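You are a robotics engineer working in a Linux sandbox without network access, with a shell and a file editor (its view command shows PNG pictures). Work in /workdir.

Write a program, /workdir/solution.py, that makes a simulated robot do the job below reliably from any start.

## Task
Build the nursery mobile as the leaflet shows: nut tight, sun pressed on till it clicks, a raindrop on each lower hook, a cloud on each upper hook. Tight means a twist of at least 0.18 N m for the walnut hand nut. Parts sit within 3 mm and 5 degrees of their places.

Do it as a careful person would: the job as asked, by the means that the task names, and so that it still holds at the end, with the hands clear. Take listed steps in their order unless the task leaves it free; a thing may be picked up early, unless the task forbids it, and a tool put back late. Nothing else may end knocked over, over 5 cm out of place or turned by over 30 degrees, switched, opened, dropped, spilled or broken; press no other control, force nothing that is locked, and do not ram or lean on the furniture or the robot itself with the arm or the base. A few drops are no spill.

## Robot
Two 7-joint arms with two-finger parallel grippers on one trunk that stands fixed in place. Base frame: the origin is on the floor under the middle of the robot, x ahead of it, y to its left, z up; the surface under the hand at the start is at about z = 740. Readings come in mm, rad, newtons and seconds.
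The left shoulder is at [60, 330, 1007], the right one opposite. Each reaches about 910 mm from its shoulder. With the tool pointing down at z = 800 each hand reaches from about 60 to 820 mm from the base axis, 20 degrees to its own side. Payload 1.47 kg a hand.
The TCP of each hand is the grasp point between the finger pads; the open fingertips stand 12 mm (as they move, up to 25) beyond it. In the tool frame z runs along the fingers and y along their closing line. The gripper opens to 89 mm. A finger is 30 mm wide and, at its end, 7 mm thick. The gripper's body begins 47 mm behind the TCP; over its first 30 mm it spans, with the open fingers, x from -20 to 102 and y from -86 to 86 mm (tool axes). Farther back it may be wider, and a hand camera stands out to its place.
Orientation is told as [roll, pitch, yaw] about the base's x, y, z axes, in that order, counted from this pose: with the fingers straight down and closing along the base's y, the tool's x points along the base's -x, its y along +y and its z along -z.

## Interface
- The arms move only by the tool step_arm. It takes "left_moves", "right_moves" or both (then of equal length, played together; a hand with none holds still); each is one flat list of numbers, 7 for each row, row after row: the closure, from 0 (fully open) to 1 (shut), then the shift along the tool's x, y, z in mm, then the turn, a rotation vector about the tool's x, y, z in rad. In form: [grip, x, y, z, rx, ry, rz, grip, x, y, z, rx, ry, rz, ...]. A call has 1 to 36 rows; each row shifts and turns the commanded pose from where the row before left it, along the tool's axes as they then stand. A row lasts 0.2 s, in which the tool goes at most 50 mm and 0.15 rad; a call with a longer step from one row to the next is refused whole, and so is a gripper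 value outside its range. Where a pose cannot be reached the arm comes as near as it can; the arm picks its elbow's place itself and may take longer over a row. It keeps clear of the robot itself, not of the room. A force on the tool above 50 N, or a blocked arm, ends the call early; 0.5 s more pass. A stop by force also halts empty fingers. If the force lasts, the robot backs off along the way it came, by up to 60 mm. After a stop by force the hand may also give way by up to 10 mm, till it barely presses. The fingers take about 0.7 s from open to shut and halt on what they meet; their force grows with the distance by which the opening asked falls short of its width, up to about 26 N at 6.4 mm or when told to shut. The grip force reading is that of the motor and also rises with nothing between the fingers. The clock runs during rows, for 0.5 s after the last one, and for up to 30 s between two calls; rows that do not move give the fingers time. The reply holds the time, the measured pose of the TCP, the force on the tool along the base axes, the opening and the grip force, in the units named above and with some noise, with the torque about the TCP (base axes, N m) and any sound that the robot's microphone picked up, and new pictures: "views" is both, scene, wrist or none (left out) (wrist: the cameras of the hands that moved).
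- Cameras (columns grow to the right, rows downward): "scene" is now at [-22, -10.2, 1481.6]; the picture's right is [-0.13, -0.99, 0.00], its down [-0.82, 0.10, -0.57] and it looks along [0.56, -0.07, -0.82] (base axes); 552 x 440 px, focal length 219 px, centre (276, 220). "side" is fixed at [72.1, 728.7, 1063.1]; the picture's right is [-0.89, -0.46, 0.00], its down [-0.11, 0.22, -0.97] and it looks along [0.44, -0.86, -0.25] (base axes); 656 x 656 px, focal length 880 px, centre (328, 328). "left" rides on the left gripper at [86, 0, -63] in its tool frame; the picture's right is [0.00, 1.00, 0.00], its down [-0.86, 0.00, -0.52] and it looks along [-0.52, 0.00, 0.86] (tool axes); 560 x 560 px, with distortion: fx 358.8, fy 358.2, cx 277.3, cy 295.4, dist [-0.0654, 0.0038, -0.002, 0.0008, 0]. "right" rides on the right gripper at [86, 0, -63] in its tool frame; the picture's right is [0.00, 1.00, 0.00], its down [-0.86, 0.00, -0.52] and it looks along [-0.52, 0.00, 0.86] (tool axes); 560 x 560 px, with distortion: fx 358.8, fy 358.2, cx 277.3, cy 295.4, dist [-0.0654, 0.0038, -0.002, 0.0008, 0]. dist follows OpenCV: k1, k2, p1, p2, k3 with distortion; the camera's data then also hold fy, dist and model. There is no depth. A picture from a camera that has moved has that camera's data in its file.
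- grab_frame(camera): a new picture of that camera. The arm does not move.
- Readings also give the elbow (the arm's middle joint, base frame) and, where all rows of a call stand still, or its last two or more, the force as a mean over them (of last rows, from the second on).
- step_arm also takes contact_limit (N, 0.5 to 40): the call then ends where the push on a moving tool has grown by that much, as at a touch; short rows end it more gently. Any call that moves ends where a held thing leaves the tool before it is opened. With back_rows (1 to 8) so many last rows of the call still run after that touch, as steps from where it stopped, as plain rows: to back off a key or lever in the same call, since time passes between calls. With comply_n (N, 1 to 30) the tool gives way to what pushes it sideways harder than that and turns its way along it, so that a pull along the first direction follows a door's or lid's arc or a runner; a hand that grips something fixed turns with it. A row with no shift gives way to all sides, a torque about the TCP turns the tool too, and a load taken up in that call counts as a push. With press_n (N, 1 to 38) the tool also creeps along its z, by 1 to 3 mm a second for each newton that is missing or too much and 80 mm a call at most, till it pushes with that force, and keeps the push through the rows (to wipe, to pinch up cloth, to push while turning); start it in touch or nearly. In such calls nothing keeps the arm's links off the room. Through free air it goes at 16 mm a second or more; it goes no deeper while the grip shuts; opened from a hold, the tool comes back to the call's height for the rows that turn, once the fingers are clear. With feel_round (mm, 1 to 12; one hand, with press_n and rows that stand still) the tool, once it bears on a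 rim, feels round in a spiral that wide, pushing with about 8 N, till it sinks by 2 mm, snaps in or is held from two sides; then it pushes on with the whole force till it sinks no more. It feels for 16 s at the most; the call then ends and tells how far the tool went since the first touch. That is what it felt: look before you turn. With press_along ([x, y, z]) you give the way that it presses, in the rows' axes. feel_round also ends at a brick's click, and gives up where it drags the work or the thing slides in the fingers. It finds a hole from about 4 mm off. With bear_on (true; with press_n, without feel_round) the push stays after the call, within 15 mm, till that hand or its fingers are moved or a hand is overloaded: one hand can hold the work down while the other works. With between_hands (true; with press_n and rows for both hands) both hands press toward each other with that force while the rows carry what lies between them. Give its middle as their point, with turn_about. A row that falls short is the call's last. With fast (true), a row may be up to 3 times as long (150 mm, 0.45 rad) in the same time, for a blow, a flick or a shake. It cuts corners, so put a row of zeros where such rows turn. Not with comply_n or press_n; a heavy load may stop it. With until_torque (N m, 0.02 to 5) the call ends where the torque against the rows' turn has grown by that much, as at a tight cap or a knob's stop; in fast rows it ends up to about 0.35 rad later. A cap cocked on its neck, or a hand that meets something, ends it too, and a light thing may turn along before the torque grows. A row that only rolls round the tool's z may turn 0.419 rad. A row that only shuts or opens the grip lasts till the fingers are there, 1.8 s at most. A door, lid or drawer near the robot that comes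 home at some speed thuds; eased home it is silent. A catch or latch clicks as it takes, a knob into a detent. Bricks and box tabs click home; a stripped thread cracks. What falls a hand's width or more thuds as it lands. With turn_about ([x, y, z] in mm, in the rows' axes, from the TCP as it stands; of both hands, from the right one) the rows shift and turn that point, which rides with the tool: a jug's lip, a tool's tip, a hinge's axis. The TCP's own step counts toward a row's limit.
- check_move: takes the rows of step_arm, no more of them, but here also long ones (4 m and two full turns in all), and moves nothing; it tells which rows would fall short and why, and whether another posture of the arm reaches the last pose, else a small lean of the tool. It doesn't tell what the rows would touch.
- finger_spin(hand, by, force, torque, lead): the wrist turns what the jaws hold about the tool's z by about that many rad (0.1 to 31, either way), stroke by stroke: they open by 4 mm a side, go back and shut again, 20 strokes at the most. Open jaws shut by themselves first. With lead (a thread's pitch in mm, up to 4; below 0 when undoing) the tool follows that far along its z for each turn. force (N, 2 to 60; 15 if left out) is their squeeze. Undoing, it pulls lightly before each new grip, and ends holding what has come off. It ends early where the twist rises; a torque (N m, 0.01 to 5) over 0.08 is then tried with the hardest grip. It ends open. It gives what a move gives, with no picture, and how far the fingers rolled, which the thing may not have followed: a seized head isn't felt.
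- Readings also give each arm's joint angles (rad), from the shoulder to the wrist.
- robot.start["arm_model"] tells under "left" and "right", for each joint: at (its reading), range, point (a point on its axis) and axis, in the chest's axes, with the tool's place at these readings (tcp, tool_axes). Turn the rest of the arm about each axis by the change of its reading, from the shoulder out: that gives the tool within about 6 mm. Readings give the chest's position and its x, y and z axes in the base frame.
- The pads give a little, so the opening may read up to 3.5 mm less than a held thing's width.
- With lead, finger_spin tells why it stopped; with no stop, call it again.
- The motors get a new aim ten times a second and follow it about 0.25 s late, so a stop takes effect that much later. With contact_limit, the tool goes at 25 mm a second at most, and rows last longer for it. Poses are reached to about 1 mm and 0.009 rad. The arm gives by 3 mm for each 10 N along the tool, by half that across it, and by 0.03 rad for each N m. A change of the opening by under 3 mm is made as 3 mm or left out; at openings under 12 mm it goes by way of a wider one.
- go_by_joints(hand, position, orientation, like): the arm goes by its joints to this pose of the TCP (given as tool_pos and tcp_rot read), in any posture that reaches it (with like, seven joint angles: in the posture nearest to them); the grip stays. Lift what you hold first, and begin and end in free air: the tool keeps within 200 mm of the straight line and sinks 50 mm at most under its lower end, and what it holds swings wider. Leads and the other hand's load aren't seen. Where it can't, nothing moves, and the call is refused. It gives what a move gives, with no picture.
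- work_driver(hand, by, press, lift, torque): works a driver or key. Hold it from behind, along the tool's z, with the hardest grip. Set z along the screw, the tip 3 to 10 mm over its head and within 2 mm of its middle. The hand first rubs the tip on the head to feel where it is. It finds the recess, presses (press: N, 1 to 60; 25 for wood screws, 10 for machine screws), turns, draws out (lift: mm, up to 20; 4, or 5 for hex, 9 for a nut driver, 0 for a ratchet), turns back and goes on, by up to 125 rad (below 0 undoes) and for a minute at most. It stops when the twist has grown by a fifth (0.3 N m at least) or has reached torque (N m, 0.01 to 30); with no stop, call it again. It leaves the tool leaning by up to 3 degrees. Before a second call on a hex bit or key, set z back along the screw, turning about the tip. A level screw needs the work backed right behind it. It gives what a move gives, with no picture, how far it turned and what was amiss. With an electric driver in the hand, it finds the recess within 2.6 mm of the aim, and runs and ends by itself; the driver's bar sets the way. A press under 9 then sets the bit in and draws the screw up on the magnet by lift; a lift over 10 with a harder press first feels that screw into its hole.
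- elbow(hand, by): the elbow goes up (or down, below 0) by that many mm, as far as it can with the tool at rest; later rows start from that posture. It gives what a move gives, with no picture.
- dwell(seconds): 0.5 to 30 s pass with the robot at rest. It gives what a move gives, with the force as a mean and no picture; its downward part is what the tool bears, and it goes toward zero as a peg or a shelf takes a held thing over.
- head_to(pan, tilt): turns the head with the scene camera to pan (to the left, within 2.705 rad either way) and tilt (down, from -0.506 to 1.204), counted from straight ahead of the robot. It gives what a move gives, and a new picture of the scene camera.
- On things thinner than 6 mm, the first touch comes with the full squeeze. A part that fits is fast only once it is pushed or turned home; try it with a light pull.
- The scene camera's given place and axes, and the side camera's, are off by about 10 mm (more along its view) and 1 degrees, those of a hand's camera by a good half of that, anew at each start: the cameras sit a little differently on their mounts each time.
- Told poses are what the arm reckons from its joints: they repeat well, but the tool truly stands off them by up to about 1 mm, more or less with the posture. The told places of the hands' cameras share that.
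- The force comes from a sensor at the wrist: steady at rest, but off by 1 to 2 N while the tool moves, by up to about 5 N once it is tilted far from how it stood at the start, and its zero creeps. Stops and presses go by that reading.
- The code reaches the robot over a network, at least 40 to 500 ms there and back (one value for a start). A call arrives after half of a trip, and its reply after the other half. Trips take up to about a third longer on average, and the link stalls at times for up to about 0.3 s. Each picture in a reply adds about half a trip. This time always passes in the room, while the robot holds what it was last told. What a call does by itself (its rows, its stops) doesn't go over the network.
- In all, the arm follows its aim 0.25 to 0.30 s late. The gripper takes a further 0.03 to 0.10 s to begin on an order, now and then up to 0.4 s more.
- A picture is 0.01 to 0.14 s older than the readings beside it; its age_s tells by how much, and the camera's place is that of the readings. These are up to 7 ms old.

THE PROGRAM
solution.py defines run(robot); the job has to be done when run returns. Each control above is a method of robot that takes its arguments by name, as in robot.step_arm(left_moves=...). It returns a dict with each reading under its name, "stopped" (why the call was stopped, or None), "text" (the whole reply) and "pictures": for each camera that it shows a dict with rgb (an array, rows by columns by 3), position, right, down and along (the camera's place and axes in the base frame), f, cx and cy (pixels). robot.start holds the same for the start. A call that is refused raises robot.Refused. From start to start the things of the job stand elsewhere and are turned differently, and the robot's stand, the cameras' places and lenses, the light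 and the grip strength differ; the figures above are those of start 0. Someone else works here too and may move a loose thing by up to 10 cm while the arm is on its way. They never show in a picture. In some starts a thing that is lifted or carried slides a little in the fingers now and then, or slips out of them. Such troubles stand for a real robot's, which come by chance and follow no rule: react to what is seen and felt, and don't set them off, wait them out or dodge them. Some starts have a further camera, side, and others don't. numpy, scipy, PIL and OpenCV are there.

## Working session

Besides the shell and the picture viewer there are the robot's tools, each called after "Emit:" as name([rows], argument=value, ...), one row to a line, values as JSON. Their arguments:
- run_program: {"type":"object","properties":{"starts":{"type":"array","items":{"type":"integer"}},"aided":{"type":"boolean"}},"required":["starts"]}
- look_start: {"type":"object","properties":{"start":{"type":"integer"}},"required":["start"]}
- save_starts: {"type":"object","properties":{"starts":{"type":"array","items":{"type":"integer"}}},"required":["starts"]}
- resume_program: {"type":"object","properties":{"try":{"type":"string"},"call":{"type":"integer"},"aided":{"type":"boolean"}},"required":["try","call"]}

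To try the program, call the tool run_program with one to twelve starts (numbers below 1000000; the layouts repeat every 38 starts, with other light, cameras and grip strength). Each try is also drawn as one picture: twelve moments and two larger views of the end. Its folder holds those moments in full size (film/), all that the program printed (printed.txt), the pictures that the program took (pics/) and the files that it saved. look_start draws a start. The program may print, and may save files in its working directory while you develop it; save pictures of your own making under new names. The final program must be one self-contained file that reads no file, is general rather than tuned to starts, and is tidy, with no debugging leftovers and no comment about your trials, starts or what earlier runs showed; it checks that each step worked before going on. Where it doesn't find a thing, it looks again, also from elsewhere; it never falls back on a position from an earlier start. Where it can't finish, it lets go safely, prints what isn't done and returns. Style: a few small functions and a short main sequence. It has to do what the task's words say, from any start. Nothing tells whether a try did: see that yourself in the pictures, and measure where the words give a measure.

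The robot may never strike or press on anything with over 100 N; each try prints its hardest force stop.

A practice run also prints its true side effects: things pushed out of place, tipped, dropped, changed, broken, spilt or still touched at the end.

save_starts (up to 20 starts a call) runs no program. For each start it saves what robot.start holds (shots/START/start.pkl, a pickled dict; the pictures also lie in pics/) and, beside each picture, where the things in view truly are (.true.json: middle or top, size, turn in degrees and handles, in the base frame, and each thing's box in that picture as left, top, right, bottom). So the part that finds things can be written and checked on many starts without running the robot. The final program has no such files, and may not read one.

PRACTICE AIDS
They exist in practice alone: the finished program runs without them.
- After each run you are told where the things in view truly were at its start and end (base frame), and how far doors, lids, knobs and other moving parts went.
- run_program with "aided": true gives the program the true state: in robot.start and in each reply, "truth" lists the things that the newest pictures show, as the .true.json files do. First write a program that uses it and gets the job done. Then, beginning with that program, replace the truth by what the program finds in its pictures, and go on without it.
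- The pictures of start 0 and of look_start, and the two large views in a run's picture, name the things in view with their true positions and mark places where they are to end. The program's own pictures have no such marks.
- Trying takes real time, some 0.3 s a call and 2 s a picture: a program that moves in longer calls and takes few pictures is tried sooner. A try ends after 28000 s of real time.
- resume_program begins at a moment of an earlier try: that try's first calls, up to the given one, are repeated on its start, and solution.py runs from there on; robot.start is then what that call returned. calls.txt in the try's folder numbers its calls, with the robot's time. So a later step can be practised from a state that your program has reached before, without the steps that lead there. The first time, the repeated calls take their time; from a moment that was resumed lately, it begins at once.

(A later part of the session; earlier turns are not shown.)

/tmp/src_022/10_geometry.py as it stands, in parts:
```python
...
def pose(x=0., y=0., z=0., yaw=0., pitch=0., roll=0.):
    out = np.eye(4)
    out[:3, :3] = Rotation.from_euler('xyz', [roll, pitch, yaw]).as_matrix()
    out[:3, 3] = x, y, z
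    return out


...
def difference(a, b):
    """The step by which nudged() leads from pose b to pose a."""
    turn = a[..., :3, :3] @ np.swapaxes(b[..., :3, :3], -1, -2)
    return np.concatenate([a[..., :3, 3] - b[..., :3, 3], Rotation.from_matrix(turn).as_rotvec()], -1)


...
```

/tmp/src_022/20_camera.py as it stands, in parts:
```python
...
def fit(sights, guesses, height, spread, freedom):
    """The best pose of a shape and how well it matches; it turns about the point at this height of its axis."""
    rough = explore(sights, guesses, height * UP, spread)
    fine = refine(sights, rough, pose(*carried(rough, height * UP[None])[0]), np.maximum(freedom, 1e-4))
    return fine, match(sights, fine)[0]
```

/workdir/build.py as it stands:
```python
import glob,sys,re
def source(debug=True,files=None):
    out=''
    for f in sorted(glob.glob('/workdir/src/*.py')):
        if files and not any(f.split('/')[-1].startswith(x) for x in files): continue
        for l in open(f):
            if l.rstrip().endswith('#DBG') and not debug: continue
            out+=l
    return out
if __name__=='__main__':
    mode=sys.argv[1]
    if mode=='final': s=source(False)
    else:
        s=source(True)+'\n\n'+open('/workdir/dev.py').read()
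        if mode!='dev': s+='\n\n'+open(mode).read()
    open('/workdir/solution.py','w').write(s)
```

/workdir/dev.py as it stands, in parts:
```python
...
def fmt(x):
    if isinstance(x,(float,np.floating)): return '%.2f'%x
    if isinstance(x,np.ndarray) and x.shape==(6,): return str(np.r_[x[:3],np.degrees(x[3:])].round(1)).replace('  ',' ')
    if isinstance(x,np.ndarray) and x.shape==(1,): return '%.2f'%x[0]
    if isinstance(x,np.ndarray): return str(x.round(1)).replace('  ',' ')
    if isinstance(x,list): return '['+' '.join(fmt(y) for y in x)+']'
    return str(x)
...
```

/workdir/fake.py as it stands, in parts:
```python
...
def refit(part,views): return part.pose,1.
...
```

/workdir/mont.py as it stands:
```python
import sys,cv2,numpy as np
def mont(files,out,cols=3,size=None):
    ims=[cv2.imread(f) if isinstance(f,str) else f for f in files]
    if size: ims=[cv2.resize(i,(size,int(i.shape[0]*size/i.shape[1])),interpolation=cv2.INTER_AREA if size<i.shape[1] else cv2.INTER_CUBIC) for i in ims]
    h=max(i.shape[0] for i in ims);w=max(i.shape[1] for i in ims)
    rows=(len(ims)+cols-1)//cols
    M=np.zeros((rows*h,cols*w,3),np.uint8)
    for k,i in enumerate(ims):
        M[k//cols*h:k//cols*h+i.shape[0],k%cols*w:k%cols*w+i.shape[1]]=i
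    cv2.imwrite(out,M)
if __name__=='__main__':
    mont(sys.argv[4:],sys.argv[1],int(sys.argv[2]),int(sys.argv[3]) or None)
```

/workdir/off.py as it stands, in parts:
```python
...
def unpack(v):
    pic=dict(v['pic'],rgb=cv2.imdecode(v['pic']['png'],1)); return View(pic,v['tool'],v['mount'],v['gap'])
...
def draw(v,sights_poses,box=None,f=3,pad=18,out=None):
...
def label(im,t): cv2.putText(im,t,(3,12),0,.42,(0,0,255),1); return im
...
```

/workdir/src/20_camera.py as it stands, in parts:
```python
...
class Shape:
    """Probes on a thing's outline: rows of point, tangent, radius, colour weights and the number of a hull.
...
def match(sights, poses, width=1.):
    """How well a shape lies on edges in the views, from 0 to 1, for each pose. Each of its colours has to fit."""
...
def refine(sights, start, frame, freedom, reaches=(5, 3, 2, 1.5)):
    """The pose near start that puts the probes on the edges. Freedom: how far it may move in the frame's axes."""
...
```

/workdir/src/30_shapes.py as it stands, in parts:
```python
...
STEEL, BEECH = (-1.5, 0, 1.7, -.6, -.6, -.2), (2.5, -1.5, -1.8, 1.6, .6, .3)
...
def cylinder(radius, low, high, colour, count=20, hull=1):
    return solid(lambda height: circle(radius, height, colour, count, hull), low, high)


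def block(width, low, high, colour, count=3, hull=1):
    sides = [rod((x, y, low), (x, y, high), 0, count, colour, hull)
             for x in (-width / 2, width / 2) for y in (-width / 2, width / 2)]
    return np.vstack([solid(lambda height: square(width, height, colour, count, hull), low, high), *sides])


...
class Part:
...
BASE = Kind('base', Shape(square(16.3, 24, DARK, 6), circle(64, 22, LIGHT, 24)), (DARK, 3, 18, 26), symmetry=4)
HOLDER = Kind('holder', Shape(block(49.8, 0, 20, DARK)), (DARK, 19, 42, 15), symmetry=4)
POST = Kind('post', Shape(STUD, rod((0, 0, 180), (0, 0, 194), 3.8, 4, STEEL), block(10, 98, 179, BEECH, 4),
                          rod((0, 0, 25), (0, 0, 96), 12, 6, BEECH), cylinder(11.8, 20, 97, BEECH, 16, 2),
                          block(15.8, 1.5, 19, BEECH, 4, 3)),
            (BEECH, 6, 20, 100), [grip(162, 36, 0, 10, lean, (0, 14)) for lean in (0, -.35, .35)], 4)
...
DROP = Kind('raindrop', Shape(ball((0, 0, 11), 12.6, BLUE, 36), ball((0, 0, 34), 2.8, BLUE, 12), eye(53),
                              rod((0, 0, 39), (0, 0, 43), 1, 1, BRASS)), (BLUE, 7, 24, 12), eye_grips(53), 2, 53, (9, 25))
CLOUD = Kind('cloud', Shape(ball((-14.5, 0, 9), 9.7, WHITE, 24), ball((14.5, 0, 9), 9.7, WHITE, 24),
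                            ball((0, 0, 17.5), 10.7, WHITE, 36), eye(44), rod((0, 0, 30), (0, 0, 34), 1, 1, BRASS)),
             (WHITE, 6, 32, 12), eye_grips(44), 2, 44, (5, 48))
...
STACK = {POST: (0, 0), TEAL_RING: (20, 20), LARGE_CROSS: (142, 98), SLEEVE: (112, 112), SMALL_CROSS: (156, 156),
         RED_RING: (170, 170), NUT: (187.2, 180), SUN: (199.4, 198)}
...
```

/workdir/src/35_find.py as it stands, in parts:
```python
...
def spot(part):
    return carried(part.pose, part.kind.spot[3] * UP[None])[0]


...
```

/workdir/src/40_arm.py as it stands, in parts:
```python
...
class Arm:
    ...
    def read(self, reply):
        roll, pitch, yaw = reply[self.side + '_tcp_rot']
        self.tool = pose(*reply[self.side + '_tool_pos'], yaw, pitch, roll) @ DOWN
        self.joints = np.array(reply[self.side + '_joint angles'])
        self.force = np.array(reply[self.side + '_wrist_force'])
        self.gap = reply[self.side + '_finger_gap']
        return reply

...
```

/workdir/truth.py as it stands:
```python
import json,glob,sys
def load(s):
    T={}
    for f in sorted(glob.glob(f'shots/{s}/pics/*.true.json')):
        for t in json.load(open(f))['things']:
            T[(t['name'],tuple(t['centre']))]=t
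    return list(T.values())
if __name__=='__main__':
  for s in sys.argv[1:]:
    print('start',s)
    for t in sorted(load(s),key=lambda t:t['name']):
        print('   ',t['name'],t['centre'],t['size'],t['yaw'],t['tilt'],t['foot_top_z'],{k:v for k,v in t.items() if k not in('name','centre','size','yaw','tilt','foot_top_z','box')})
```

```bash
cd /workdir; export OMP_NUM_THREADS=1; (timeout 570 python fake.py 1 19 > /tmp/f1.txt 2>&1 &) ; timeout 570 python fake.py 19 38 > /tmp/f2.txt 2>&1; cat /tmp/f1.txt /tmp/f2.txt | cut -c1-420
```

```text
1 calls 325 picks 18 low [2.51, 2.74, 2.96, 3.25] 14s []
2 calls 358 picks 21 low [2.77, 2.98, 3.09, 3.25] 23s []
3 calls 297 picks 18 low [-6.41, 2.83, 3.01, 3.45] 12s ['TROUBLE hang raindrop 2 there is no room to take the raindrop']
4 calls 321 picks 18 low [2.74, 2.94, 3.14, 3.26] 20s []
5 calls 336 picks 19 low [2.72, 2.97, 3.02, 3.26] 21s []
6 calls 308 picks 18 low [-5.92, 2.72, 2.96, 3.26] 15s ['TROUBLE hang raindrop 2 there is no room to take the raindrop']
Not finished, because no free way for the left arm. Not in place: sun, raindrop, cloud, raindrop, cloud, raindrop, cloud, raindrop, cloud.
7 calls 160 picks 9 low [7.68, 13.55, 13.97, 14.27] 6s ['no way [[ 1.3 0.7 0.  1.4 0.  1.1 -0.7]\n [ 0.8 0.1 0.  1.6 0.  1.4 1.3]] [18. 18.] [2 10] [8.88 -11.05 1.68 1.68 -15.19 -15.19 -1.71 -9.84]', 'TROUBLE stack sun no free way for the left arm', 'no way [[ 1.3 0.7 0.  1.4 0.  1.1 -0.7]\n [-0. -0.6 0.  1.8 0.  2. -0. ]] [18. 18.] [2 8] [8.05 -13.57 5.62 -15.62 3.00 -17.14 8.75 -0.11]']
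8 calls 340 picks 19 low [2.78, 2.94, 3.13, 3.22] 12s []
9 calls 335 picks 19 low [2.52, 2.75, 2.97, 3.27] 12s []
10 calls 305 picks 18 low [2.17, 2.85, 2.88, 3.09] 12s ['no way [[ 1.6 0.5 0.  2. -1.2 2.1 2.5]\n [-0. -0.6 0.  1.8 0.  2. -0. ]] [18. 18.] [6 8] [-74.41 -81.05 -82.39 -95.21 -84.36 -69.54 -41.31 -47.00]', 'TROUBLE hang raindrop 0 no free way for the left arm']
11 calls 328 picks 19 low [2.86, 2.87, 3.06, 3.48] 12s []
12 calls 338 picks 19 low [1.9, 2.58, 2.99, 3.51] 15s []
13 calls 343 picks 20 low [2.4, 2.84, 3.04, 3.46] 13s []
14 calls 319 picks 19 low [-inf, 2.87, 2.88, 3.05] 13s ['TROUBLE hang cloud 0 there is no room to take the cloud']
15 calls 335 picks 19 low [2.52, 2.73, 2.99, 3.13] 12s []
16 calls 303 picks 18 low [-15.61, 2.76, 3.07, 3.44] 31s ['TROUBLE hang raindrop 2 there is no room to take the raindrop']
17 calls 321 picks 18 low [1.78, 2.85, 3.05, 3.47] 53s []
18 calls 313 picks 17 low [1.19, 2.36, 2.73, 2.95] 15s []
<string>:1161: UserWarning: Gimbal lock detected. Setting third angle to zero since it is not possible to uniquely determine all angles.
<string>:556: UserWarning: Gimbal lock detected. Setting third angle to zero since it is not possible to uniquely determine all angles.
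19 calls 316 picks 19 low [-inf, 2.72, 2.9, 3.06] 12s ['TROUBLE hang cloud 1 there is no room to take the cloud']
Not finished, because there is no room to take the sun. Not in place: sun, raindrop, cloud, raindrop, cloud, raindrop, cloud, raindrop, cloud.
20 calls 173 picks 10 low [-inf, 5.85, 14.11, 14.43] 30s ['TROUBLE stack sun there is no room to take the sun']
21 calls 324 picks 18 low [2.75, 2.98, 3.05, 3.34] 12s []
22 calls 305 picks 17 low [2.17, 2.87, 2.88, 3.09] 13s ['no way [[ 1.6 0.5 0.  2. -1.2 2.1 2.5]\n [-0. -0.6 0.  1.8 0.  2. -0. ]] [18. 18.] [6 8] [-74.41 -81.05 -82.39 -95.21 -84.36 -69.54 -41.31 -47.00]', 'TROUBLE hang raindrop 0 no free way for the left arm']
23 calls 293 picks 17 low [-6.42, 2.84, 3.04, 3.48] 11s ['TROUBLE hang raindrop 2 there is no room to take the raindrop']
24 calls 335 picks 20 low [-inf, 2.89, 2.98, 3.13] 14s ['TROUBLE hang cloud 1 there is no room to take the cloud']
25 calls 345 picks 20 low [2.26, 2.86, 2.88, 3.04] 27s []
26 calls 342 picks 19 low [2.36, 2.64, 2.88, 3.13] 12s []
27 calls 320 picks 18 low [2.84, 2.9, 3.0, 3.48] 12s []
28 calls 323 picks 18 low [2.7, 2.89, 3.08, 3.29] 13s []
29 calls 337 picks 19 low [2.07, 2.85, 3.05, 3.42] 14s []
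30 calls 292 picks 18 low [-inf, 2.51, 2.78, 2.89] 24s ['no way [[ 0.7 0.2 0.  1.6 0.  1.4 -0.1]\n [ 1.3 1.  0.  0.9 0.  1.3 1. ]] [18. 18.] [8 1] [5.77 0.36 0.36 -6.59 -6.59 -15.00 -8.33 -20.24]', 'TROUBLE hang raindrop 0 no free way for the left arm', 'TROUBLE hang cloud 1 there is no room to take the cloud']
31 calls 329 picks 19 low [2.89, 2.96, 3.06, 3.25] 47s []
32 calls 335 picks 19 low [2.87, 2.87, 3.07, 3.5] 13s []
33 calls 267 picks 16 low [-5.99, -5.99, 2.94, 3.31] 11s ['TROUBLE hang raindrop 3 there is no room to take the raindrop', 'TROUBLE hang raindrop 2 there is no room to take the raindrop']
34 calls 347 picks 20 low [1.59, 2.76, 2.98, 3.16] 38s []
35 calls 313 picks 17 low [2.85, 2.88, 3.05, 3.53] 12s []
36 calls 334 picks 19 low [2.7, 2.9, 3.07, 3.32] 14s []
37 calls 354 picks 21 low [2.75, 2.95, 3.18, 3.21] 13s ['no way [[ 0.4 -0.2 0.  2.4 0.  0.9 -1.6]\n [ 0.5 0.8 0.  1.  0.1 1.4 -1.1]] [18.  6.3] [13 1] [-2.70 -2.70 -2.70 -2.70 1.47 -2.39 1.14 1.25]', 'TROUBLE hang raindrop 3 no free way for the right arm']
```

```bash
cd /workdir; export OMP_NUM_THREADS=1; cat > r5.py <<'E'
from off import *
ims=[]
for f in sys.argv[1:]:
    r=pickle.load(open(f,'rb')); tag=f.split('_')[-1][:-4]
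    K={k.name:k for k in (BASE,HOLDER,*STACK,DROP,CLOUD)}[r['kind']]
    vs=[unpack(v) for v in r['views']] if 'views' in r else [unpack(r['view'])]
    if tag=='pick':
        T,q=refit(Part(K,r['prior']),vs)
    elif tag=='confirm':
        T,q=fit([(vs[0],K.shape)], r['prior'], K.spot[3], [1.5, 1.5, 0, 0, 0, .05], [3, 3, .5, .02, .02, .1])
    else:
        T=refine([(vs[0],K.shape)], r['prior'], pose(z=17), [1.5, .3, .6, .003, .01, 1e-4]); q=match([(vs[0],K.shape)],T)[0]
    print(f,K.name,q,fmt(difference(T,r['prior'])))
    for v in vs:
        ims.append(label(draw(v,[(K.shape,T)],out=480,pad=30),f.split('/')[-1][4:-4]))
while len(ims)%3: ims.append(ims[0]*0)
cv2.imwrite('v/r1.png',np.vstack([np.hstack(ims[i:i+3]) for i in range(0,len(ims),3)]))
E
python r5.py runs/022_start12/rec_126_pick.pkl runs/022_start12/rec_138_hold.pkl runs/022_start12/rec_147_confirm.pkl runs/022_start12/rec_155_pick.pkl
```

```text
runs/022_start12/rec_126_pick.pkl post 0.5661098316190393 [ 1.7 -0.3 0.1 -0.  0. -0.8]
runs/022_start12/rec_138_hold.pkl post 0.5656215244360597 [-0.1 0.1 0.4 -0. -0.2 -0. ]
runs/022_start12/rec_147_confirm.pkl post 0.4480294352905658 [-1.9 -0.1 -0.1 -0.1 0.6 -2.4]
runs/022_start12/rec_155_pick.pkl teal ring 0.6913426832096632 [ 2.5 1.1 -0.1 -0.  0. -0. ]
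```

View /workdir/v/r1.png

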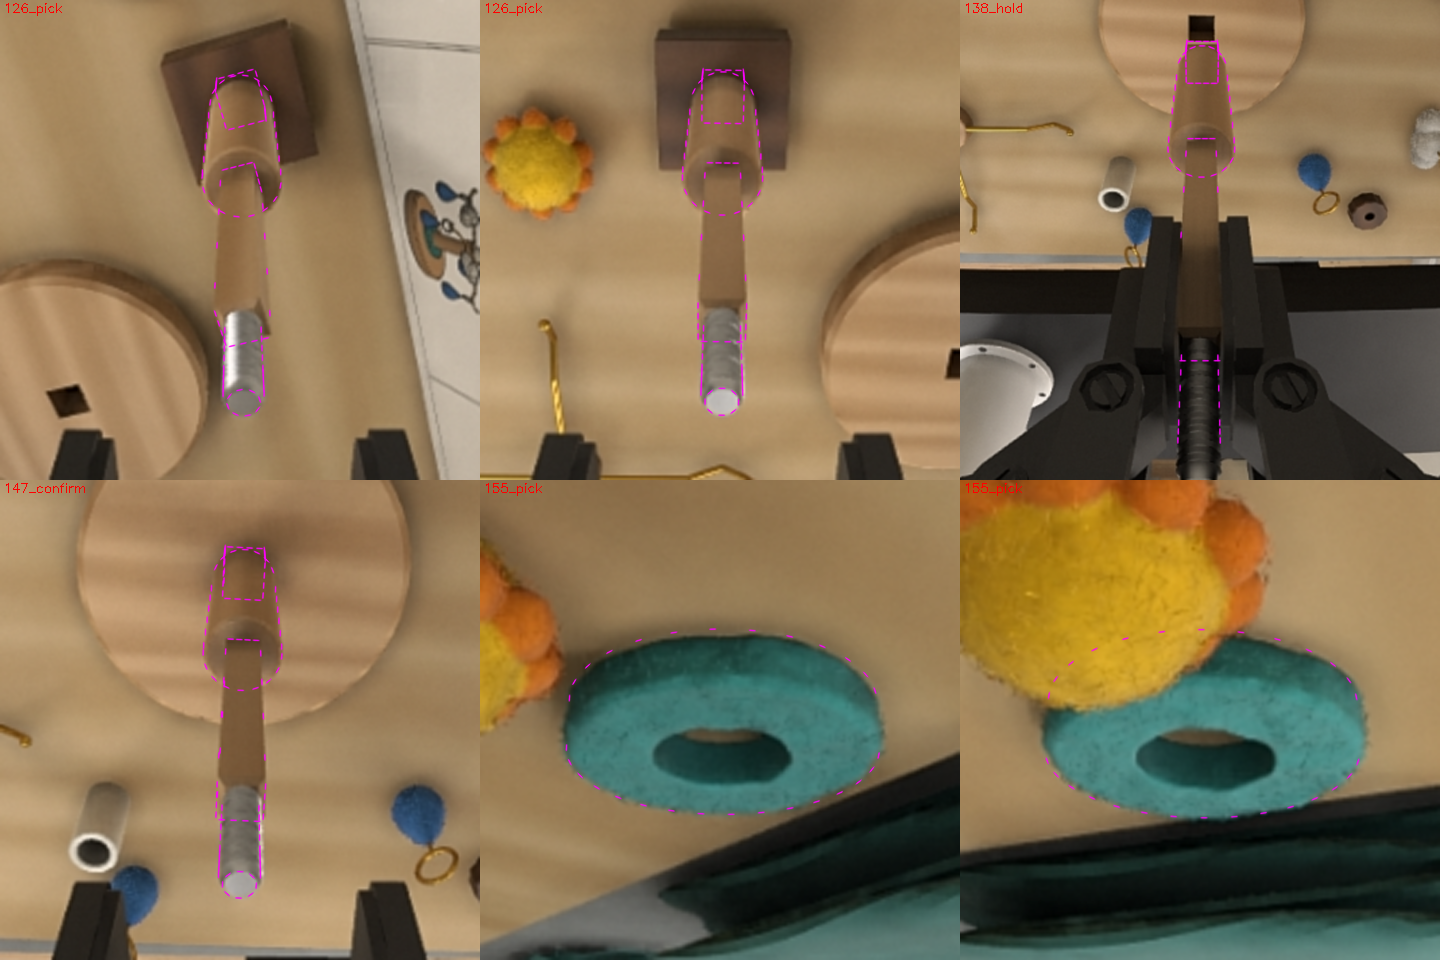

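```bash
cd /workdir; python - <<'E'
s=open('src/30_shapes.py').read()
s=s.replace("""cylinder(11.8, 20, 97, BEECH, 16, 2),
                          block(15.8, 1.5, 19, BEECH, 4, 3)),""","""cylinder(11.8, 20, 97, BEECH, 16, 2)),""")
s=s.replace("block(10, 98, 179, BEECH, 4),","block(10, 98, 177, BEECH, 4),")
open('src/30_shapes.py','w').write(s)
E
python build.py dev; python -c "import solution"
```

```text
(no output)
```

Emit:
run_program(starts=[35,27], aided=true)

```text
start 35: the program ran to its end; ended at 824 s after 470 calls; force stops 0; side effects: none; picture: runs/028_start35/film.png
truly, at the start (base frame, mm): mobile post middle [578.0, 199.0, 852.0], turned -91.0 degrees; teal felt ring middle [566.0, 340.0, 752.0], turned -91.0 degrees; large hook cross middle [385.0, 284.0, 756.0], turned -91.0 degrees; white spacer sleeve middle [532.0, 273.0, 769.0], turned -137.0 degrees; small hook cross middle [530.0, -110.0, 756.0], turned -91.0 degrees; red spacer ring middle [304.0, 95.0, 752.0], turned 130.0 degrees; blue felt raindrop middle [509.0, -241.0, 772.0], turned -95.0 degrees; white felt cloud middle [305.0, -113.0, 774.0], turned 12.0 degrees; blue felt raindrop middle [359.0, 97.0, 779.0], turned -100.0 degrees; white felt cloud middle [413.0, -86.0, 774.0], turned 27.0 degrees; blue felt raindrop middle [351.0, -166.0, 779.0], turned 5.0 degrees; white felt cloud middle [337.0, -240.0, 767.0], turned 54.0 degrees; blue felt raindrop middle [414.0, -189.0, 779.0], turned 133.0 degrees; white felt cloud middle [488.0, -190.0, 774.0], turned 1.0 degrees; walnut hand nut middle [310.0, 15.0, 754.0], turned 35.0 degrees; yellow felt sun middle [562.0, -13.0, 762.0], turned -9.0 degrees
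truly, at the end (base frame, mm): mobile post middle [460.0, 92.0, 854.0], turned -92.0 degrees; teal felt ring middle [460.0, 92.0, 776.0], turned -4.0 degrees; large hook cross middle [460.0, 91.0, 858.0], turned -91.0 degrees; white spacer sleeve middle [460.0, 92.0, 885.0], turned -162.0 degrees; small hook cross middle [461.0, 92.0, 915.0], turned -92.0 degrees; red spacer ring middle [460.0, 91.0, 926.0], turned 152.0 degrees; blue felt raindrop middle [509.0, -241.0, 772.0], turned -95.0 degrees; white felt cloud middle [305.0, -113.0, 774.0], turned 12.0 degrees; blue felt raindrop middle [274.0, -174.0, 779.0], turned 0.0 degrees; white felt cloud middle [413.0, -86.0, 774.0], turned 27.0 degrees; blue felt raindrop middle [351.0, -166.0, 779.0], turned 5.0 degrees; white felt cloud middle [337.0, -240.0, 767.0], turned 54.0 degrees; blue felt raindrop middle [414.0, -189.0, 779.0], turned 133.0 degrees; white felt cloud middle [488.0, -190.0, 774.0], turned 1.0 degrees; walnut hand nut middle [460.0, 92.0, 945.0], turned 79.0 degrees; yellow felt sun middle [281.0, 153.0, 762.0], turned -54.0 degrees
stack: the nut did not stay in its place
stack: no nut is to be seen
stack: no nut is to be seen
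stack: no nut is to be seen
Not finished, because no nut is to be seen. Not in place: nut, sun, raindrop, cloud, raindrop, cloud, raindrop, cloud, raindrop, cloud.

start 27: the program ran to its end; ended at 1421 s after 928 calls; force stops 0; side effects: none; picture: runs/028_start27/film.png
truly, at the start (base frame, mm): mobile post middle [628.0, 199.0, 852.0], turned -91.0 degrees; teal felt ring middle [587.0, 276.0, 752.0], turned 113.0 degrees; large hook cross middle [435.0, 284.0, 756.0], turned -91.0 degrees; white spacer sleeve middle [413.0, 18.0, 769.0], turned 119.0 degrees; small hook cross middle [580.0, -110.0, 756.0], turned -91.0 degrees; red spacer ring middle [346.0, 151.0, 752.0], turned -91.0 degrees; blue felt raindrop middle [411.0, -147.0, 779.0], turned -1.0 degrees; white felt cloud middle [394.0, 80.0, 774.0], turned -89.0 degrees; blue felt raindrop middle [531.0, -231.0, 772.0], turned 58.0 degrees; white felt cloud middle [385.0, -244.0, 767.0], turned 177.0 degrees; blue felt raindrop middle [359.0, -67.0, 779.0], turned -37.0 degrees; white felt cloud middle [483.0, -41.0, 774.0], turned 34.0 degrees; blue felt raindrop middle [481.0, -239.0, 772.0], turned -22.0 degrees; white felt cloud middle [353.0, -177.0, 774.0], turned -175.0 degrees; walnut hand nut middle [334.0, 71.0, 754.0], turned 147.0 degrees; yellow felt sun middle [624.0, 49.0, 762.0], turned -82.0 degrees
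truly, at the end (base frame, mm): mobile post middle [511.0, 92.0, 854.0], turned -93.0 degrees; teal felt ring middle [511.0, 91.0, 776.0], turned -90.0 degrees; large hook cross middle [511.0, 92.0, 858.0], turned -97.0 degrees; white spacer sleeve middle [511.0, 91.0, 885.0], turned 154.0 degrees; small hook cross middle [511.0, 92.0, 915.0], turned 173.0 degrees; red spacer ring middle [510.0, 91.0, 926.0], turned -55.0 degrees; blue felt raindrop middle [411.0, -147.0, 779.0], turned -1.0 degrees; white felt cloud middle [328.0, 5.0, 774.0], turned 0.0 degrees; blue felt raindrop middle [531.0, -231.0, 772.0], turned 58.0 degrees; white felt cloud middle [385.0, -244.0, 767.0], turned 177.0 degrees; blue felt raindrop middle [359.0, -67.0, 779.0], turned -37.0 degrees; white felt cloud middle [483.0, -41.0, 774.0], turned 34.0 degrees; blue felt raindrop middle [481.0, -239.0, 772.0], turned -22.0 degrees; white felt cloud middle [353.0, -177.0, 774.0], turned -175.0 degrees; walnut hand nut middle [335.0, 70.0, 754.0], turned 150.0 degrees; yellow felt sun middle [635.0, 362.0, 762.0], turned 165.0 degrees
stack: no free way for the left arm
stack: the left hand was held up
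stack: the nut does not go in
stack: the nut does not go in
stack: the nut does not go in
stack: the nut does not go in
Not finished, because the nut does not go in. Not in place: nut, sun, raindrop, cloud, raindrop, cloud, raindrop, cloud, raindrop, cloud.
```

```bash
cd /workdir; grep -v "identify\|^[0-9]* [0-9]*s    " runs/028_start35/notes.txt | cut -c1-230 | head -90
```

```text
0 0s === STEP 1 find_base
16 24s calibrate left 0.89 [-2.3 -2.9 -4.5 0.5 -0.2 -0. ]
28 42s calibrate right 0.88 [-0.2 4.3 6.7 0.2 -0.1 0.1]
30 46s base [459.9 91.1 747.3] [0.83 0.26 0.34 0.21 0.31 0.25 0.13 0.10]
38 60s POSTURE [ 0.5 -0.  0.  1.9 0.  1.3 2.1] [ 0.4 -0.  0.1 1.9 0.  1.3 2.1]
39 61s aim left [459.6 91.5 771. ] bias [-1.6 0.3 0. ] spread [-1.50 0.20 -1.80 0.30 -1.60 0.50] [-1.23 -0.42 -1.94]
50 81s aim right [459.7 91.6 771. ] bias [-0.8 -0.6 -0. ] spread [-0.80 -0.60 -0.70 -0.70 -0.70 -0.60] [-2.32 -1.54 -1.16]
50 81s === STEP 2 survey
68 106s === STEP 3 make_room
68 106s aside sun [562.2 -11.8 747.3] 14.39 [281.3 156.1 747. ]
68 106s pick sun right [562.2 -11.8 747.3] worth 14.39 grip 0
74 132s   seen 0.71 [562.3 -14.3 747.4] [ 0.1 -2.5 0.1 -0.  0. -0. ] TRUE e[ 0.3 -1.3 0.4] yaw 0 tilt 0/0
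77 138s   shut 38.00 [-0.3 -0.5 0.8] [-0.1 -0. -0.4 -0.  0.3 0. ]
79 143s hold sun 37.60 0.56 firm 0.58 [-0.3 -0.2 0.2 -0.  0.  0. ] slid 0.71 [ 3.5 -0.2 -0.8 -0. 10.3 -0. ]
87 159s confirm sun 0.69 [ 0.5 -6.1 0.1 -0.1 -0.1 -0. ]
87 159s aside raindrop [359.1 97. 746.9] 14.61 [ 273. -173.8 747. ]
87 159s pick raindrop right [359.1 97. 746.9] worth 14.61 grip 0
90 162s   seen 0.85 [359.  96.6 746.9] [-0. -0.5 0. -0. -0. -0.3] TRUE e[ 0. -0.4 -0.1] yaw -0 tilt 0/0
93 168s   shut 2.30 [ 0.1 -0.4 0.1] [-0.3 0.  0. -0.  0.2 -0. ]
95 173s hold raindrop 2.30 0.84 firm 0.85 [ 0.4 0.1 0. -0.  0.1 -0. ] slid 0.86 [ 0.5 0.1 0.3 -0.  1.4 -0. ]
102 189s confirm raindrop 0.87 [ 0.9 -0.6 0.1 0. -0.3 0.4]
102 189s === STEP 4 stack post
102 189s pick post left [577.5 199.1 749.1] worth 15.14 grip 0
110 202s   seen 0.66 [577.7 199.2 749.2] [ 0.2 0.1 0.1 -0.  0. -1.2] TRUE e[-0.3 0.2 0.7] yaw -2 tilt 0/0
113 209s   shut 10.10 [0. 0.2 0.3] [-0. -0. -0.2 -0.  0.2 0. ]
119 220s hold post 10.10 0.51 firm 0.51 [ 0.3 0.1 0.1 -0. -0. -0. ] slid 0.61 [-2.1 0.  4.4 -0. -0.9 0. ]
119 220s track base 0.76 [460.  91.8 748.3] [0.3 0.2 1.3 0. 0. 0. ]
121 226s   tap [0. 0.] short 0.99 [-0.7 1.5 3.5]
125 234s confirm post 0.57 [-0.6 -0.5 -0.1 0.  0. -0.9]
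125 234s === STEP 5 stack teal ring
125 234s pick teal ring left [565.6 339. 746.9] worth 6.25 grip 0
133 244s   seen 0.54 [566.5 340.5 746.8] [ 0.8 1.5 -0.1 -0.  0. -0. ] TRUE e[ 0.5 0.5 -0.2] yaw 0 tilt 0/0
136 250s   shut 55.20 [-0.4 0.3 2.4] [-0.8 -0. -0.2 0. -0.2 -0. ]
143 262s hold teal ring 54.80 0.59 firm 0.80 [ 0.8 0.1 0.3 0.  0.6 -0. ] slid 0.81 [-0.3 0.1 1.6 0.  0.4 -0. ]
143 262s track post 0.50 [459.9 91. 751.8] [-0.2 -0.8 0.8 -0. -0. -0. ]
171 292s hold teal ring 54.80 0.50 firm 0.49 [ 0.9 0.  0.1 0. -0.9 -0. ] slid 0.70 [-1.5 0.1 1.7 0. -3.9 -0. ]
171 292s eased [ -1.2  0.6 -10.3  1.7  3.6  0.2]
172 299s   tap [0. 0.] short -0.06 [-0.4 0.  1.5]
175 304s confirm teal ring 0.70 [-1.4 0.4 -0.2 -0.7 -1.3 0. ]
175 304s === STEP 6 make_room
175 304s === STEP 7 stack large cross
175 304s pick large cross left [384.3 283.6 746.3] worth 15.22 grip 0
182 314s   seen 0.87 [384.4 283.8 746.7] [ 0.1 0.2 0.4 0. -0.  0.1] TRUE e[-0.6 -0.2 -0.3] yaw -0 tilt 0/0
185 320s   shut 34.00 [-0.4 0.4 0.7] [-0.1 0. -0.4 -0.  0.2 -0. ]
192 333s hold large cross 34.00 0.83 firm 0.85 [-0.5 0.  0.4 -0. -0.3 -0.1] slid 0.86 [-0.8 0.  0.6 -0. -0.5 -0.1]
192 333s track post 0.49 [459.9 91.3 750.7] [ 0.1 0.3 -0.3 -0. -0. -0. ]
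194 342s   tap [0. 0.] short -0.72 [-0.1 0.1 -0.1]
197 348s confirm large cross 0.69 [-0.4 0.6 -0.4 -0.2 -0.  0.1]
197 348s === STEP 8 stack sleeve
197 348s pick sleeve left [531.4 272.9 746.6] worth 15.29 grip 0
205 359s   seen 0.79 [531.7 272.9 746.7] [ 0.3 -0.  0.1 -0.  0. -0. ] TRUE e[-0.3 -0.1 -0.3] yaw 0 tilt 0/0
208 366s   shut 22.10 [-1.1 0.6 2.6] [-0.2 0.  1.2 -0.  0.  0. ]
210 373s POSTURE [ 0.5 -0.  0.  1.8 0.  1.4 1.4] [ 0.3 -0.  0.2 1.8 0.  1.4 1.4]
212 376s POSTURE [ 0.5 -0.  0.  1.8 0.  1.4 0.1] [ 0.3 -0.  0.2 1.8 0.  1.4 0.1]
213 376s hold sleeve 22.10 0.61 firm 0.62 [-0.5 -0.1 0.1 0. -0.4 -0. ] slid 0.66 [ 0.8 -0. -2.5 -0. -2.5 -0. ]
213 376s track post 0.42 [460.  91.8 750.9] [ 0.  0.5 -0.1 -0. -0.  0. ]
216 389s   tap [0. 0.] short 0.12 [-0.3 0.4 0.2]
219 395s confirm sleeve 0.61 [-0.2 0.9 0.1 0.4 0.7 -0. ]
219 395s === STEP 9 stack small cross
219 395s pick small cross right [ 530. -109.4 746.2] worth 14.51 grip 0
226 407s   seen 0.87 [ 530.1 -110.  746.6] [ 0.2 -0.6 0.5 0.  0.  0. ] TRUE e[ 0.1 -0. -0.4] yaw -1 tilt 0/0
229 412s   shut 34.00 [ 0. -0.5 0.3] [-0.2 -0.  0.6 0.  0.  0. ]
236 424s hold small cross 34.00 0.84 firm 0.84 [-0.4 0.  0.4 0. -0.6 -0.1] slid 0.84 [-0.5 0.  0.4 0. -0.7 -0.1]
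236 424s track post 0.67 [460.2 92.3 751.1] [ 0.2 0.5 0.1 0. -0. -0. ]
238 433s   tap [0. 0.] short -0.27 [-0.1 -0.6 0.7]
241 438s confirm small cross 0.65 [ 0.5 -0.1 -0.5 -0.2 0. -0.4]
241 438s === STEP 10 stack red ring
241 438s pick red ring left [304.1 94.9 747. ] worth 11.64 grip 0
248 449s   seen 0.89 [303.7 94.7 746.9] [-0.3 -0.3 -0.1 -0. -0.  0. ] TRUE e[-0.3 -0.3 -0.1] yaw 0 tilt 0/0
251 455s   shut 27.90 [-0.3 0.4 0. ] [ 0.4 -0. -0.3 -0. -0.2 0. ]
258 467s hold red ring 27.90 0.62 firm 0.59 [-0.6 -0.1 0.2 0.  0.2 -0. ] slid 0.67 [-0.5 0.  1.1 0.  4.6 -0. ]
258 467s track post 0.62 [460.4 92.5 752. ] [ 0.3 0.1 1.  0. -0.  0. ]
260 475s   tap [0. 0.] short 0.28 [-0.3 0.6 0.5]
263 480s confirm red ring 0.66 [ 0.8 -1.8 0.1 -0.1 0.1 -0. ]
263 480s === STEP 11 stack nut
263 480s pick nut left [310.  15.3 747.1] worth 14.98 grip 0
270 490s   seen 0.89 [309.9 15.2 747.2] [-0.1 -0.1 0. -0.  0. -0. ] TRUE e[-0.1 0.2 0.2] yaw 0 tilt 0/0
273 496s   shut 29.20 [-0.2 0.5 0.2] [-0.1 -0. -0.2 -0. -0. -0. ]
280 508s hold nut 29.20 0.62 firm 0.61 [-0.3 0.  0.3 -0.  0.1 0. ] slid 0.62 [-0.6 -0.  0.8 -0.  1.6 0. ]
280 508s track post 0.71 [459.8 91.7 750.9] [-0.6 -0.8 -0.1 -0.  0.  0. ]
282 514s   tap [0. 0.] short -0.40 [-0.3 0.5 0.6]
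285 520s confirm nut 0.24 [ 1.3 -0.4 0.1 0.1 0.  0. ]
305 553s inspect nut 0.41 0.21 TRUE e[ 171.1 296.6 -191. ] yaw 0 tilt 0/0
307 555s inspect nut 0.40 0.22 TRUE e[ 205.8 296.6 -191. ] yaw 0 tilt 0/0
349 624s POSTURE [0.2 0.1 0. 1.9 0. 1.2 0.2] [ 0.4 0.1 -0.2 1.9 0.  1.2 0.2]
365 651s inspect nut 0.41 0.30 TRUE e[ 209.4 298. -195.6] yaw 0 tilt 32/0
367 653s inspect nut 0.38 0.32 TRUE e[ 176.9 301.3 -193.2] yaw 0 tilt 37/0
407 718s inspect nut 0.38 0.31 TRUE e[ 212.3 302. -191. ] yaw 0 tilt 0/0
427 752s inspect nut 0.39 0.19 TRUE e[ 169.7 296.4 -191. ] yaw 0 tilt 0/0
429 754s inspect nut 0.39 0.26 TRUE e[ 199.9 299.9 -202.1] yaw 0 tilt 31/0
```

```bash
cd /workdir; ls -l --time-style=full-iso runs/028_start35 | awk '{print $7,$9}' | sort | cut -c1-8,19- | awk 'NR%4==0' | tr '\n' ';'; echo; ls runs/028_start35/pics | wc -l;  ls runs/028_start27/pics | wc -l; head -30 runs/028_start35/calls.txt | cut -c1-150
```

```text
01:17:51 solution.py;01:20:58 state_03.pkl;01:22:21 rec_090_pick.pkl;01:23:38 rec_110_pick.pkl;01:24:43 state_05.pkl;01:26:44 rec_171_hold.pkl;01:27:24 rec_182_pick.pkl;01:28:32 state_08.pkl;01:30:05 rec_219_confirm.pkl;01:31:05 rec_236_track.pkl;01:32:29 rec_258_hold.pkl;01:33:17 rec_270_pick.pkl;01:35:25 rec_303_survey.pkl;01:39:44 rec_386_survey.pkl;01:44:33 rec_467_survey.pkl;01:45:38 film;
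298
244
1 0.8 s step_arm
2 1.8 s step_arm
3 4.0 s go_by_joints
4 6.2 s go_by_joints
5 8.4 s go_by_joints
6 10.6 s go_by_joints
7 12.7 s go_by_joints
8 14.8 s go_by_joints
9 16.4 s step_arm
10 17.2 s step_arm
11 18.7 s step_arm
12 19.5 s step_arm
13 20.7 s step_arm
14 21.5 s step_arm
15 23.0 s step_arm
16 23.8 s step_arm
17 26.1 s go_by_joints
18 28.2 s go_by_joints
19 30.4 s go_by_joints
20 32.5 s go_by_joints
21 34.1 s step_arm
22 34.9 s step_arm
23 36.4 s step_arm
24 37.1 s step_arm
25 38.4 s step_arm
26 39.2 s step_arm
27 40.7 s step_arm
28 41.5 s step_arm
29 43.8 s go_by_joints
30 46.0 s go_by_joints
```

```bash
cd /workdir; grep -v "identify\|^[0-9]* [0-9]*s    \|POSTURE\|inspect" runs/028_start27/notes.txt | cut -c1-200 | awk '/  tap/{n++; if(n>3) next} !/  tap/{n=0} {print}' | head -120
```

```text
0 0s === STEP 1 find_base
16 26s calibrate left 0.91 [ 1.1 -4. -2.2 0.3 0.1 0. ]
28 45s calibrate right 0.93 [-1.4 -4.5 6.5 -0.1 0.3 0.6]
30 50s base [509.9 91. 747.3] [0.85 0.29 0.16 0.31 0.18 0.18 0.09 0.20]
39 66s aim left [509.6 92.2 771. ] bias [-1.7 0.2 0. ] spread [-1.80 0.40 -1.50 0.20 -1.80 0.10] [-0.99 -0.97 -1.66]
50 88s aim right [509.8 91.9 771. ] bias [-1.1 -0.3 0. ] spread [-1.20 -0.40 -0.90 -0.30 -1.10 -0.20] [-0.98 -1.79 -0.61]
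50 88s === STEP 2 survey
68 114s === STEP 3 make_room
68 114s aside sun [624.1 50.3 747.1] 14.42 [635.2 359.6 747. ]
68 114s pick sun left [624.1 50.3 747.1] worth 14.42 grip 0
73 134s   seen 0.69 [624.5 50.9 747.2] [ 0.4 0.5 0.1 -0. -0.  0. ] TRUE e[0.5 1.9 0.2] yaw 0 tilt 0/0
76 140s   shut 37.70 [ 0.1 -0.3 0.4] [ 0.2 -0.  0. -0. -0.1 0. ]
78 145s hold sun 37.20 0.54 firm 0.51 [-0.  0.1 0.2 0.  0.  0. ] slid 0.67 [-1.2 0.1 1.9 0.  4.  0. ]
88 168s confirm sun 0.60 [-1.6 0.4 0. -0.2 0. -0. ]
88 168s aside cloud [394.1 80.5 746.6] 14.72 [327.9  5.7 747. ]
88 168s pick cloud left [394.1 80.5 746.6] worth 14.72 grip 0
94 177s   seen 0.78 [394.2 80.1 746.6] [ 0.1 -0.4 0.1 0. -0.  0.2] TRUE e[0.2 0.1 0.1] yaw -0 tilt 0/0
97 184s   shut 2.40 [-0.1 0.  0.1] [-0.3 -0. -0.2 0.  0.1 0. ]
99 188s hold cloud 2.40 0.78 firm 0.76 [-0.3 -0.2 0.1 0.  0.1 -0. ] slid 0.76 [-0.1 -0.1 0.2 0.  1.2 0. ]
106 205s confirm cloud 0.79 [ 0.5 -0.  0.1 0.2 0.6 0. ]
106 205s === STEP 4 stack post
106 205s pick post left [627.4 199.5 749. ] worth 15.15 grip 0
111 212s   seen 0.66 [627.4 199.4 749. ] [ 0. -0.1 -0. -0.  0. -0.4] TRUE e[-0.6 0.4 0.5] yaw -0 tilt 0/0
114 219s   shut 9.90 [-0.1 0.1 -0.1] [-0.1 -0. -0.1 0. -0.3 0. ]
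120 231s hold post 9.90 0.57 firm 0.57 [ 0.2 -0.1 0.1 0.  0.1 -0. ] slid 0.57 [ 0.6 -0.1 0.4 0.  0.4 -0. ]
120 231s track base 0.82 [509.8 92.2 747.4] [0.1 0.2 0.4 0. 0. 0. ]
122 238s   tap [0. 0.] short -0.21 [-1.  0.6 3.3]
126 246s confirm post 0.53 [-0.4 -0.8 -0.2 -0.1 0.1 -0.6]
126 246s === STEP 5 stack teal ring
126 246s pick teal ring left [586.5 276.7 746.9] worth 8.99 grip 0
131 253s   seen 0.81 [586.6 275.4 746.7] [ 0.1 -1.3 -0.2 0.  0. -0. ] TRUE e[-0.4 -0.6 -0.3] yaw 0 tilt 0/0
134 260s   shut 55.60 [-0.3 0.2 -0.1] [-0.3 -0.  0.3 0.  0.2 -0. ]
142 278s hold teal ring 55.20 0.76 firm 0.80 [-0.3 -0.  0.4 -0.  0.6 0. ] slid 0.81 [-2.2 -0.  2.5 -0.  0.2 0. ]
142 278s track post 0.54 [510.1 91.9 750.9] [ 0.2 -0.4 -0.1 -0. -0. -0. ]
170 311s hold teal ring 55.20 0.70 firm 0.72 [-0.5 -0.1 0.3 -0. -0.7 -0. ] slid 0.72 [-2.2 0.  2.1 -0. -2.  0. ]
170 311s eased [ -0.6  1.3 -10.6  1.  0.3 -0.1]
171 318s STOP step_arm stopped in row 28 (left hand): the held thing left the tool; the commanded pose is now the measured one
172 318s   tap [0. 0.] short -1.05 [-0.1 0.3 0.2]
175 325s confirm teal ring 0.68 [ 0.3 0.4 -0.5 -1. -0.5 0. ]
175 325s === STEP 6 make_room
175 325s === STEP 7 stack large cross
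175 325s pick large cross left [434.3 284. 746.5] worth 15.21 grip 0
176 327s no way [[ 0.7 1.  0.  0.9 -0.3 1.8 -0.5]
 [ 0.1 -0.1 0.  2.5 0.  0.7 0.6]] [18. 18.] [2 13] [-6.10 -3.80 -3.80 -2.69 -3.80 -3.80 -0.80 -3.80]
196 358s pick large cross left [434.3 284. 746.5] worth 15.21 grip 0
201 368s   seen 0.89 [434.2 284. 746.5] [-0.1 0.  0.1 0. -0. -0. ] TRUE e[-0.8 0. -0.5] yaw -0 tilt 0/0
223 405s gone large cross [434.2 284. 746.5]
223 405s pick large cross left [495. 302.8 746.3] worth 15.21 grip 0
228 416s   seen 0.89 [495.1 302.6 746.5] [ 0.1 -0.1 0.2 0. -0. -0. ] TRUE e[-0.9 0.6 -0.5] yaw 0 tilt 0/0
231 422s   shut 34.00 [ 0. -0.1 0. ] [-0.3 0.  0.6 0.  0.2 -0. ]
238 435s hold large cross 34.00 0.00 firm 0.00 [ 1.6 -0.  0.1 0. -0. -2. ] slid 0.86 [-0.2 0. -6.5 -0. -0.6 -0.1]
238 435s track post 0.46 [510.3 91.9 750.2] [ 0.3 -0. -0.8 -0. -0. -0. ]
240 445s   tap [0. 0.] short -1.57 [-0.1 -0.1 -0.5]
243 451s confirm large cross 0.74 [ 0.  0.2 -0.4 0.2 -0.1 0.2]
243 451s === STEP 8 stack sleeve
243 451s pick sleeve left [413.  18.8 746.4] worth 14.93 grip 0
250 462s   seen 0.77 [412.9 18.2 746.4] [-0.1 -0.6 0.  0.  0. -0. ] TRUE e[-0.1 0.2 -0.6] yaw 0 tilt 0/0
253 468s   shut 22.00 [-0.3 -0.1 -0.1] [-0.5 0.  0.4 -0. -0.3 0. ]
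261 482s hold sleeve 22.00 0.75 firm 0.76 [-0.2 -0.  0.1 -0. -0.3 0. ] slid 0.76 [-0.2 -0. -0.1 -0. -0.7 -0. ]
261 482s track post 0.39 [510.4 91.8 750.8] [ 0.1 -0. -0.2 -0.  0. -0. ]
264 496s   tap [0. 0.] short 0.38 [-0.2 0.2 -0.1]
267 501s confirm sleeve 0.60 [-0.1 -0.3 0.1 0.3 0.5 -0. ]
267 501s === STEP 9 stack small cross
267 501s pick small cross right [ 580.2 -109.3 745.6] worth 14.50 grip 0
274 514s   seen 0.88 [ 580.5 -110.1 746.3] [ 0.3 -0.8 0.7 0.  0.  0. ] TRUE e[ 0.5 -0.1 -0.7] yaw -0 tilt 0/0
277 520s   shut 34.00 [ 0.1 -0.6 -0.1] [ 0. -0.  0.1 0. -0.  0. ]
284 534s hold small cross 34.00 0.70 firm 0.76 [-0.9 -0. -0.2 -0. -0.7 -0.1] slid 0.77 [-1. -0. -0.4 -0. -0.9 -0.1]
284 534s track post 0.61 [510.4 91.4 750.7] [ 0. -0.4 -0.3 0.  0.  0. ]
286 543s   tap [0. 0.] short -0.69 [ 0. -0.7 -0.4]
289 549s confirm small cross 0.74 [-0.1 0.6 -0.5 0.1 0.3 0.1]
289 549s === STEP 10 stack red ring
289 549s pick red ring left [346.4 151.2 747. ] worth 15.24 grip 0
296 561s   seen 0.89 [346.4 151. 746.9] [-0.1 -0.2 -0.1 -0.  0. -0. ] TRUE e[ 0.4 0. -0.1] yaw 0 tilt 0/0
299 568s   shut 26.00 [-0.4 0.2 0.1] [-0.3 0. -0.2 0.  0.2 0. ]
307 582s hold red ring 26.00 0.63 firm 0.62 [-0.6 -0.1 0.5 0.  0.2 -0. ] slid 0.60 [-2.7 -0.1 6.  0. 12.7 0. ]
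307 582s track post 0.63 [510.6 92.1 750.8] [ 0.1 0.6 -0.2 0. -0.  0. ]
309 590s   tap [0. 0.] short -0.60 [-0.6 0.1 0.6]
312 596s confirm red ring 0.69 [ 1.9 -1.  0.1 -0.1 0.1 -0. ]
312 596s === STEP 11 stack nut
312 596s pick nut left [334.3 71.5 746.8] worth 15.22 grip 0
319 606s   seen 0.88 [334.  71.3 746.8] [-0.3 -0.2 -0.1 -0. -0. -0. ] TRUE e[-0.  0.3 -0.2] yaw 0 tilt 0/0
322 612s   shut 29.30 [-0.4 0.1 -0.3] [-0.  0. -0.4 -0.  0.1 -0. ]
329 625s hold nut 29.30 0.41 firm 0.42 [-0.6 -0.1 0.3 0. -0.1 -0. ] slid 0.67 [ 0.5  0.  -4.1  0. -12.1 -0. ]
329 625s track post 0.73 [510.3 91.8 750.3] [-0.3 -0.3 -0.7 -0.  0.  0. ]
331 630s   tap [0. 0.] short 15.39 [-0.4 0.2 -0.4]
334 634s   tap [0. 0.] short 15.29 [-0.5 0.4 -0.7]
337 637s   tap [1.1 0. ] short 15.29 [-0.5 0.2 -1.6]
469 803s pick nut left [334.  71.3 746.8] worth 15.22 grip 0
477 816s   seen 0.87 [333.8 71.3 746.8] [-0.1 0.  0. -0.  0. -0. ] TRUE e[-0.2 0.3 -0.2] yaw 0 tilt 0/0
480 822s   shut 29.30 [-0.5 0.1 -0.2] [ 0.5 0. -0.2 0.  0.2 0. ]
487 835s hold nut 29.30 0.41 firm 0.41 [-0.4 -0.  0.2 0. -0.1 -0. ] slid 0.67 [ 0.8  0.1 -4.4  0. -12.2 -0. ]
487 835s track post 0.74 [510.2 92. 750.5] [-0.  0.2 -0.5 -0.  0. -0. ]
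489 841s   tap [0. 0.] short 15.50 [-0.7 0.1 0. ]
492 844s   tap [0. 0.] short 14.90 [-0.5 0.2 -1.1]
495 847s   tap [1.1 0. ] short 15.60 [-0.8 0.1 -0.5]
627 1019s pick nut left [333.8 71.3 746.8] worth 15.22 grip 0
635 1032s   seen 0.87 [334.1 70.7 746.7] [ 0.3 -0.6 -0.1 0. -0. -0. ] TRUE e[ 0.1 0.7 -0.3] yaw 0 tilt 0/0
638 1039s   shut 29.30 [-0.6 0.2 -0.2] [ 0.3 0. -0.3 0.  0.  0. ]
645 1052s hold nut 29.30 0.42 firm 0.40 [-0.1 -0.  0.3 0. -0.1 -0. ] slid 0.67 [ 1.1  0.1 -4.6  0. -13.  -0. ]
645 1052s track post 0.75 [510.3 91.9 750.9] [ 0. -0.1 -0.1 -0.  0. -0. ]
647 1057s   tap [0. 0.] short 16.37 [-0.6 0.2 -0.3]
650 1062s   tap [0. 0.] short 15.97 [-0.7 0.  0.1]
653 1065s   tap [1.1 0. ] short 16.47 [-1.  0.2 -0.3]
785 1233s pick nut left [334.1 70.7 746.7] worth 15.22 grip 0
793 1246s   seen 0.87 [334.2 71.4 746.7] [ 0.1 0.7 0.1 0. -0. -0. ] TRUE e[ 0.2 0.4 -0.3] yaw 0 tilt 0/0
796 1252s   shut 28.80 [-0.8 0.  0. ] [-0.4 0. -0.1 -0. -0.1 0. ]
803 1265s hold nut 28.80 0.18 firm 0.42 [-2.1 -0.1 -0.6 0. -0.1 0. ] slid 0.74 [ 0.2  0.  -5.4  0. -10.3 -0. ]
803 1265s track post 0.74 [510.3 92. 751. ] [ 0.  0.1 0. -0.  0. -0. ]
805 1270s   tap [0. 0.] short 22.35 [-0.9 0.1 0. ]
808 1274s   tap [0. 0.] short 11.25 [-1. -0.1 -1.2]
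811 1278s   tap [0. 0.] short 10.75 [-1.1 -0.1 -0.4]
928 1421s === END
```

```bash
cd /workdir; export OMP_NUM_THREADS=1; cat > r1.py <<'E'
from off import *
ims=[]
for f in sys.argv[1:]:
    r=pickle.load(open(f,'rb')); tag=f.split('_')[-1][:-4]
    K={k.name:k for k in (BASE,HOLDER,*STACK,DROP,CLOUD)}[r['kind']]
    sh=Shape(r['shape']) if 'shape' in r else K.shape
    vs=[unpack(v) for v in r['views']] if 'views' in r else [unpack(r['view'])]
    for v in vs[-1:]:
        T=r['fit'] if 'fit' in r else r['firm']
        ims.append(label(draw(v,[(sh,T)],out=400,pad=30),f.split('/')[-2][4:]+' '+f.split('/')[-1][4:-4]))
n=4 if len(ims)>6 else 3
while len(ims)%n: ims.append(ims[0]*0)
cv2.imwrite('v/r1.png',np.vstack([np.hstack(ims[i:i+n]) for i in range(0,len(ims),n)]))
E
A=runs/028_start27; B=runs/028_start35; python r1.py $A/rec_329_hold.pkl $B/rec_280_hold.pkl $B/rec_285_confirm.pkl $A/rec_238_hold.pkl $A/rec_307_hold.pkl $B/rec_258_hold.pkl $B/rec_079_hold.pkl $A/rec_078_hold.pkl $B/rec_119_hold.pkl $B/rec_213_hold.pkl $B/rec_171_hold.pkl $A/rec_099_hold.pkl
```

```text
(no output)
```

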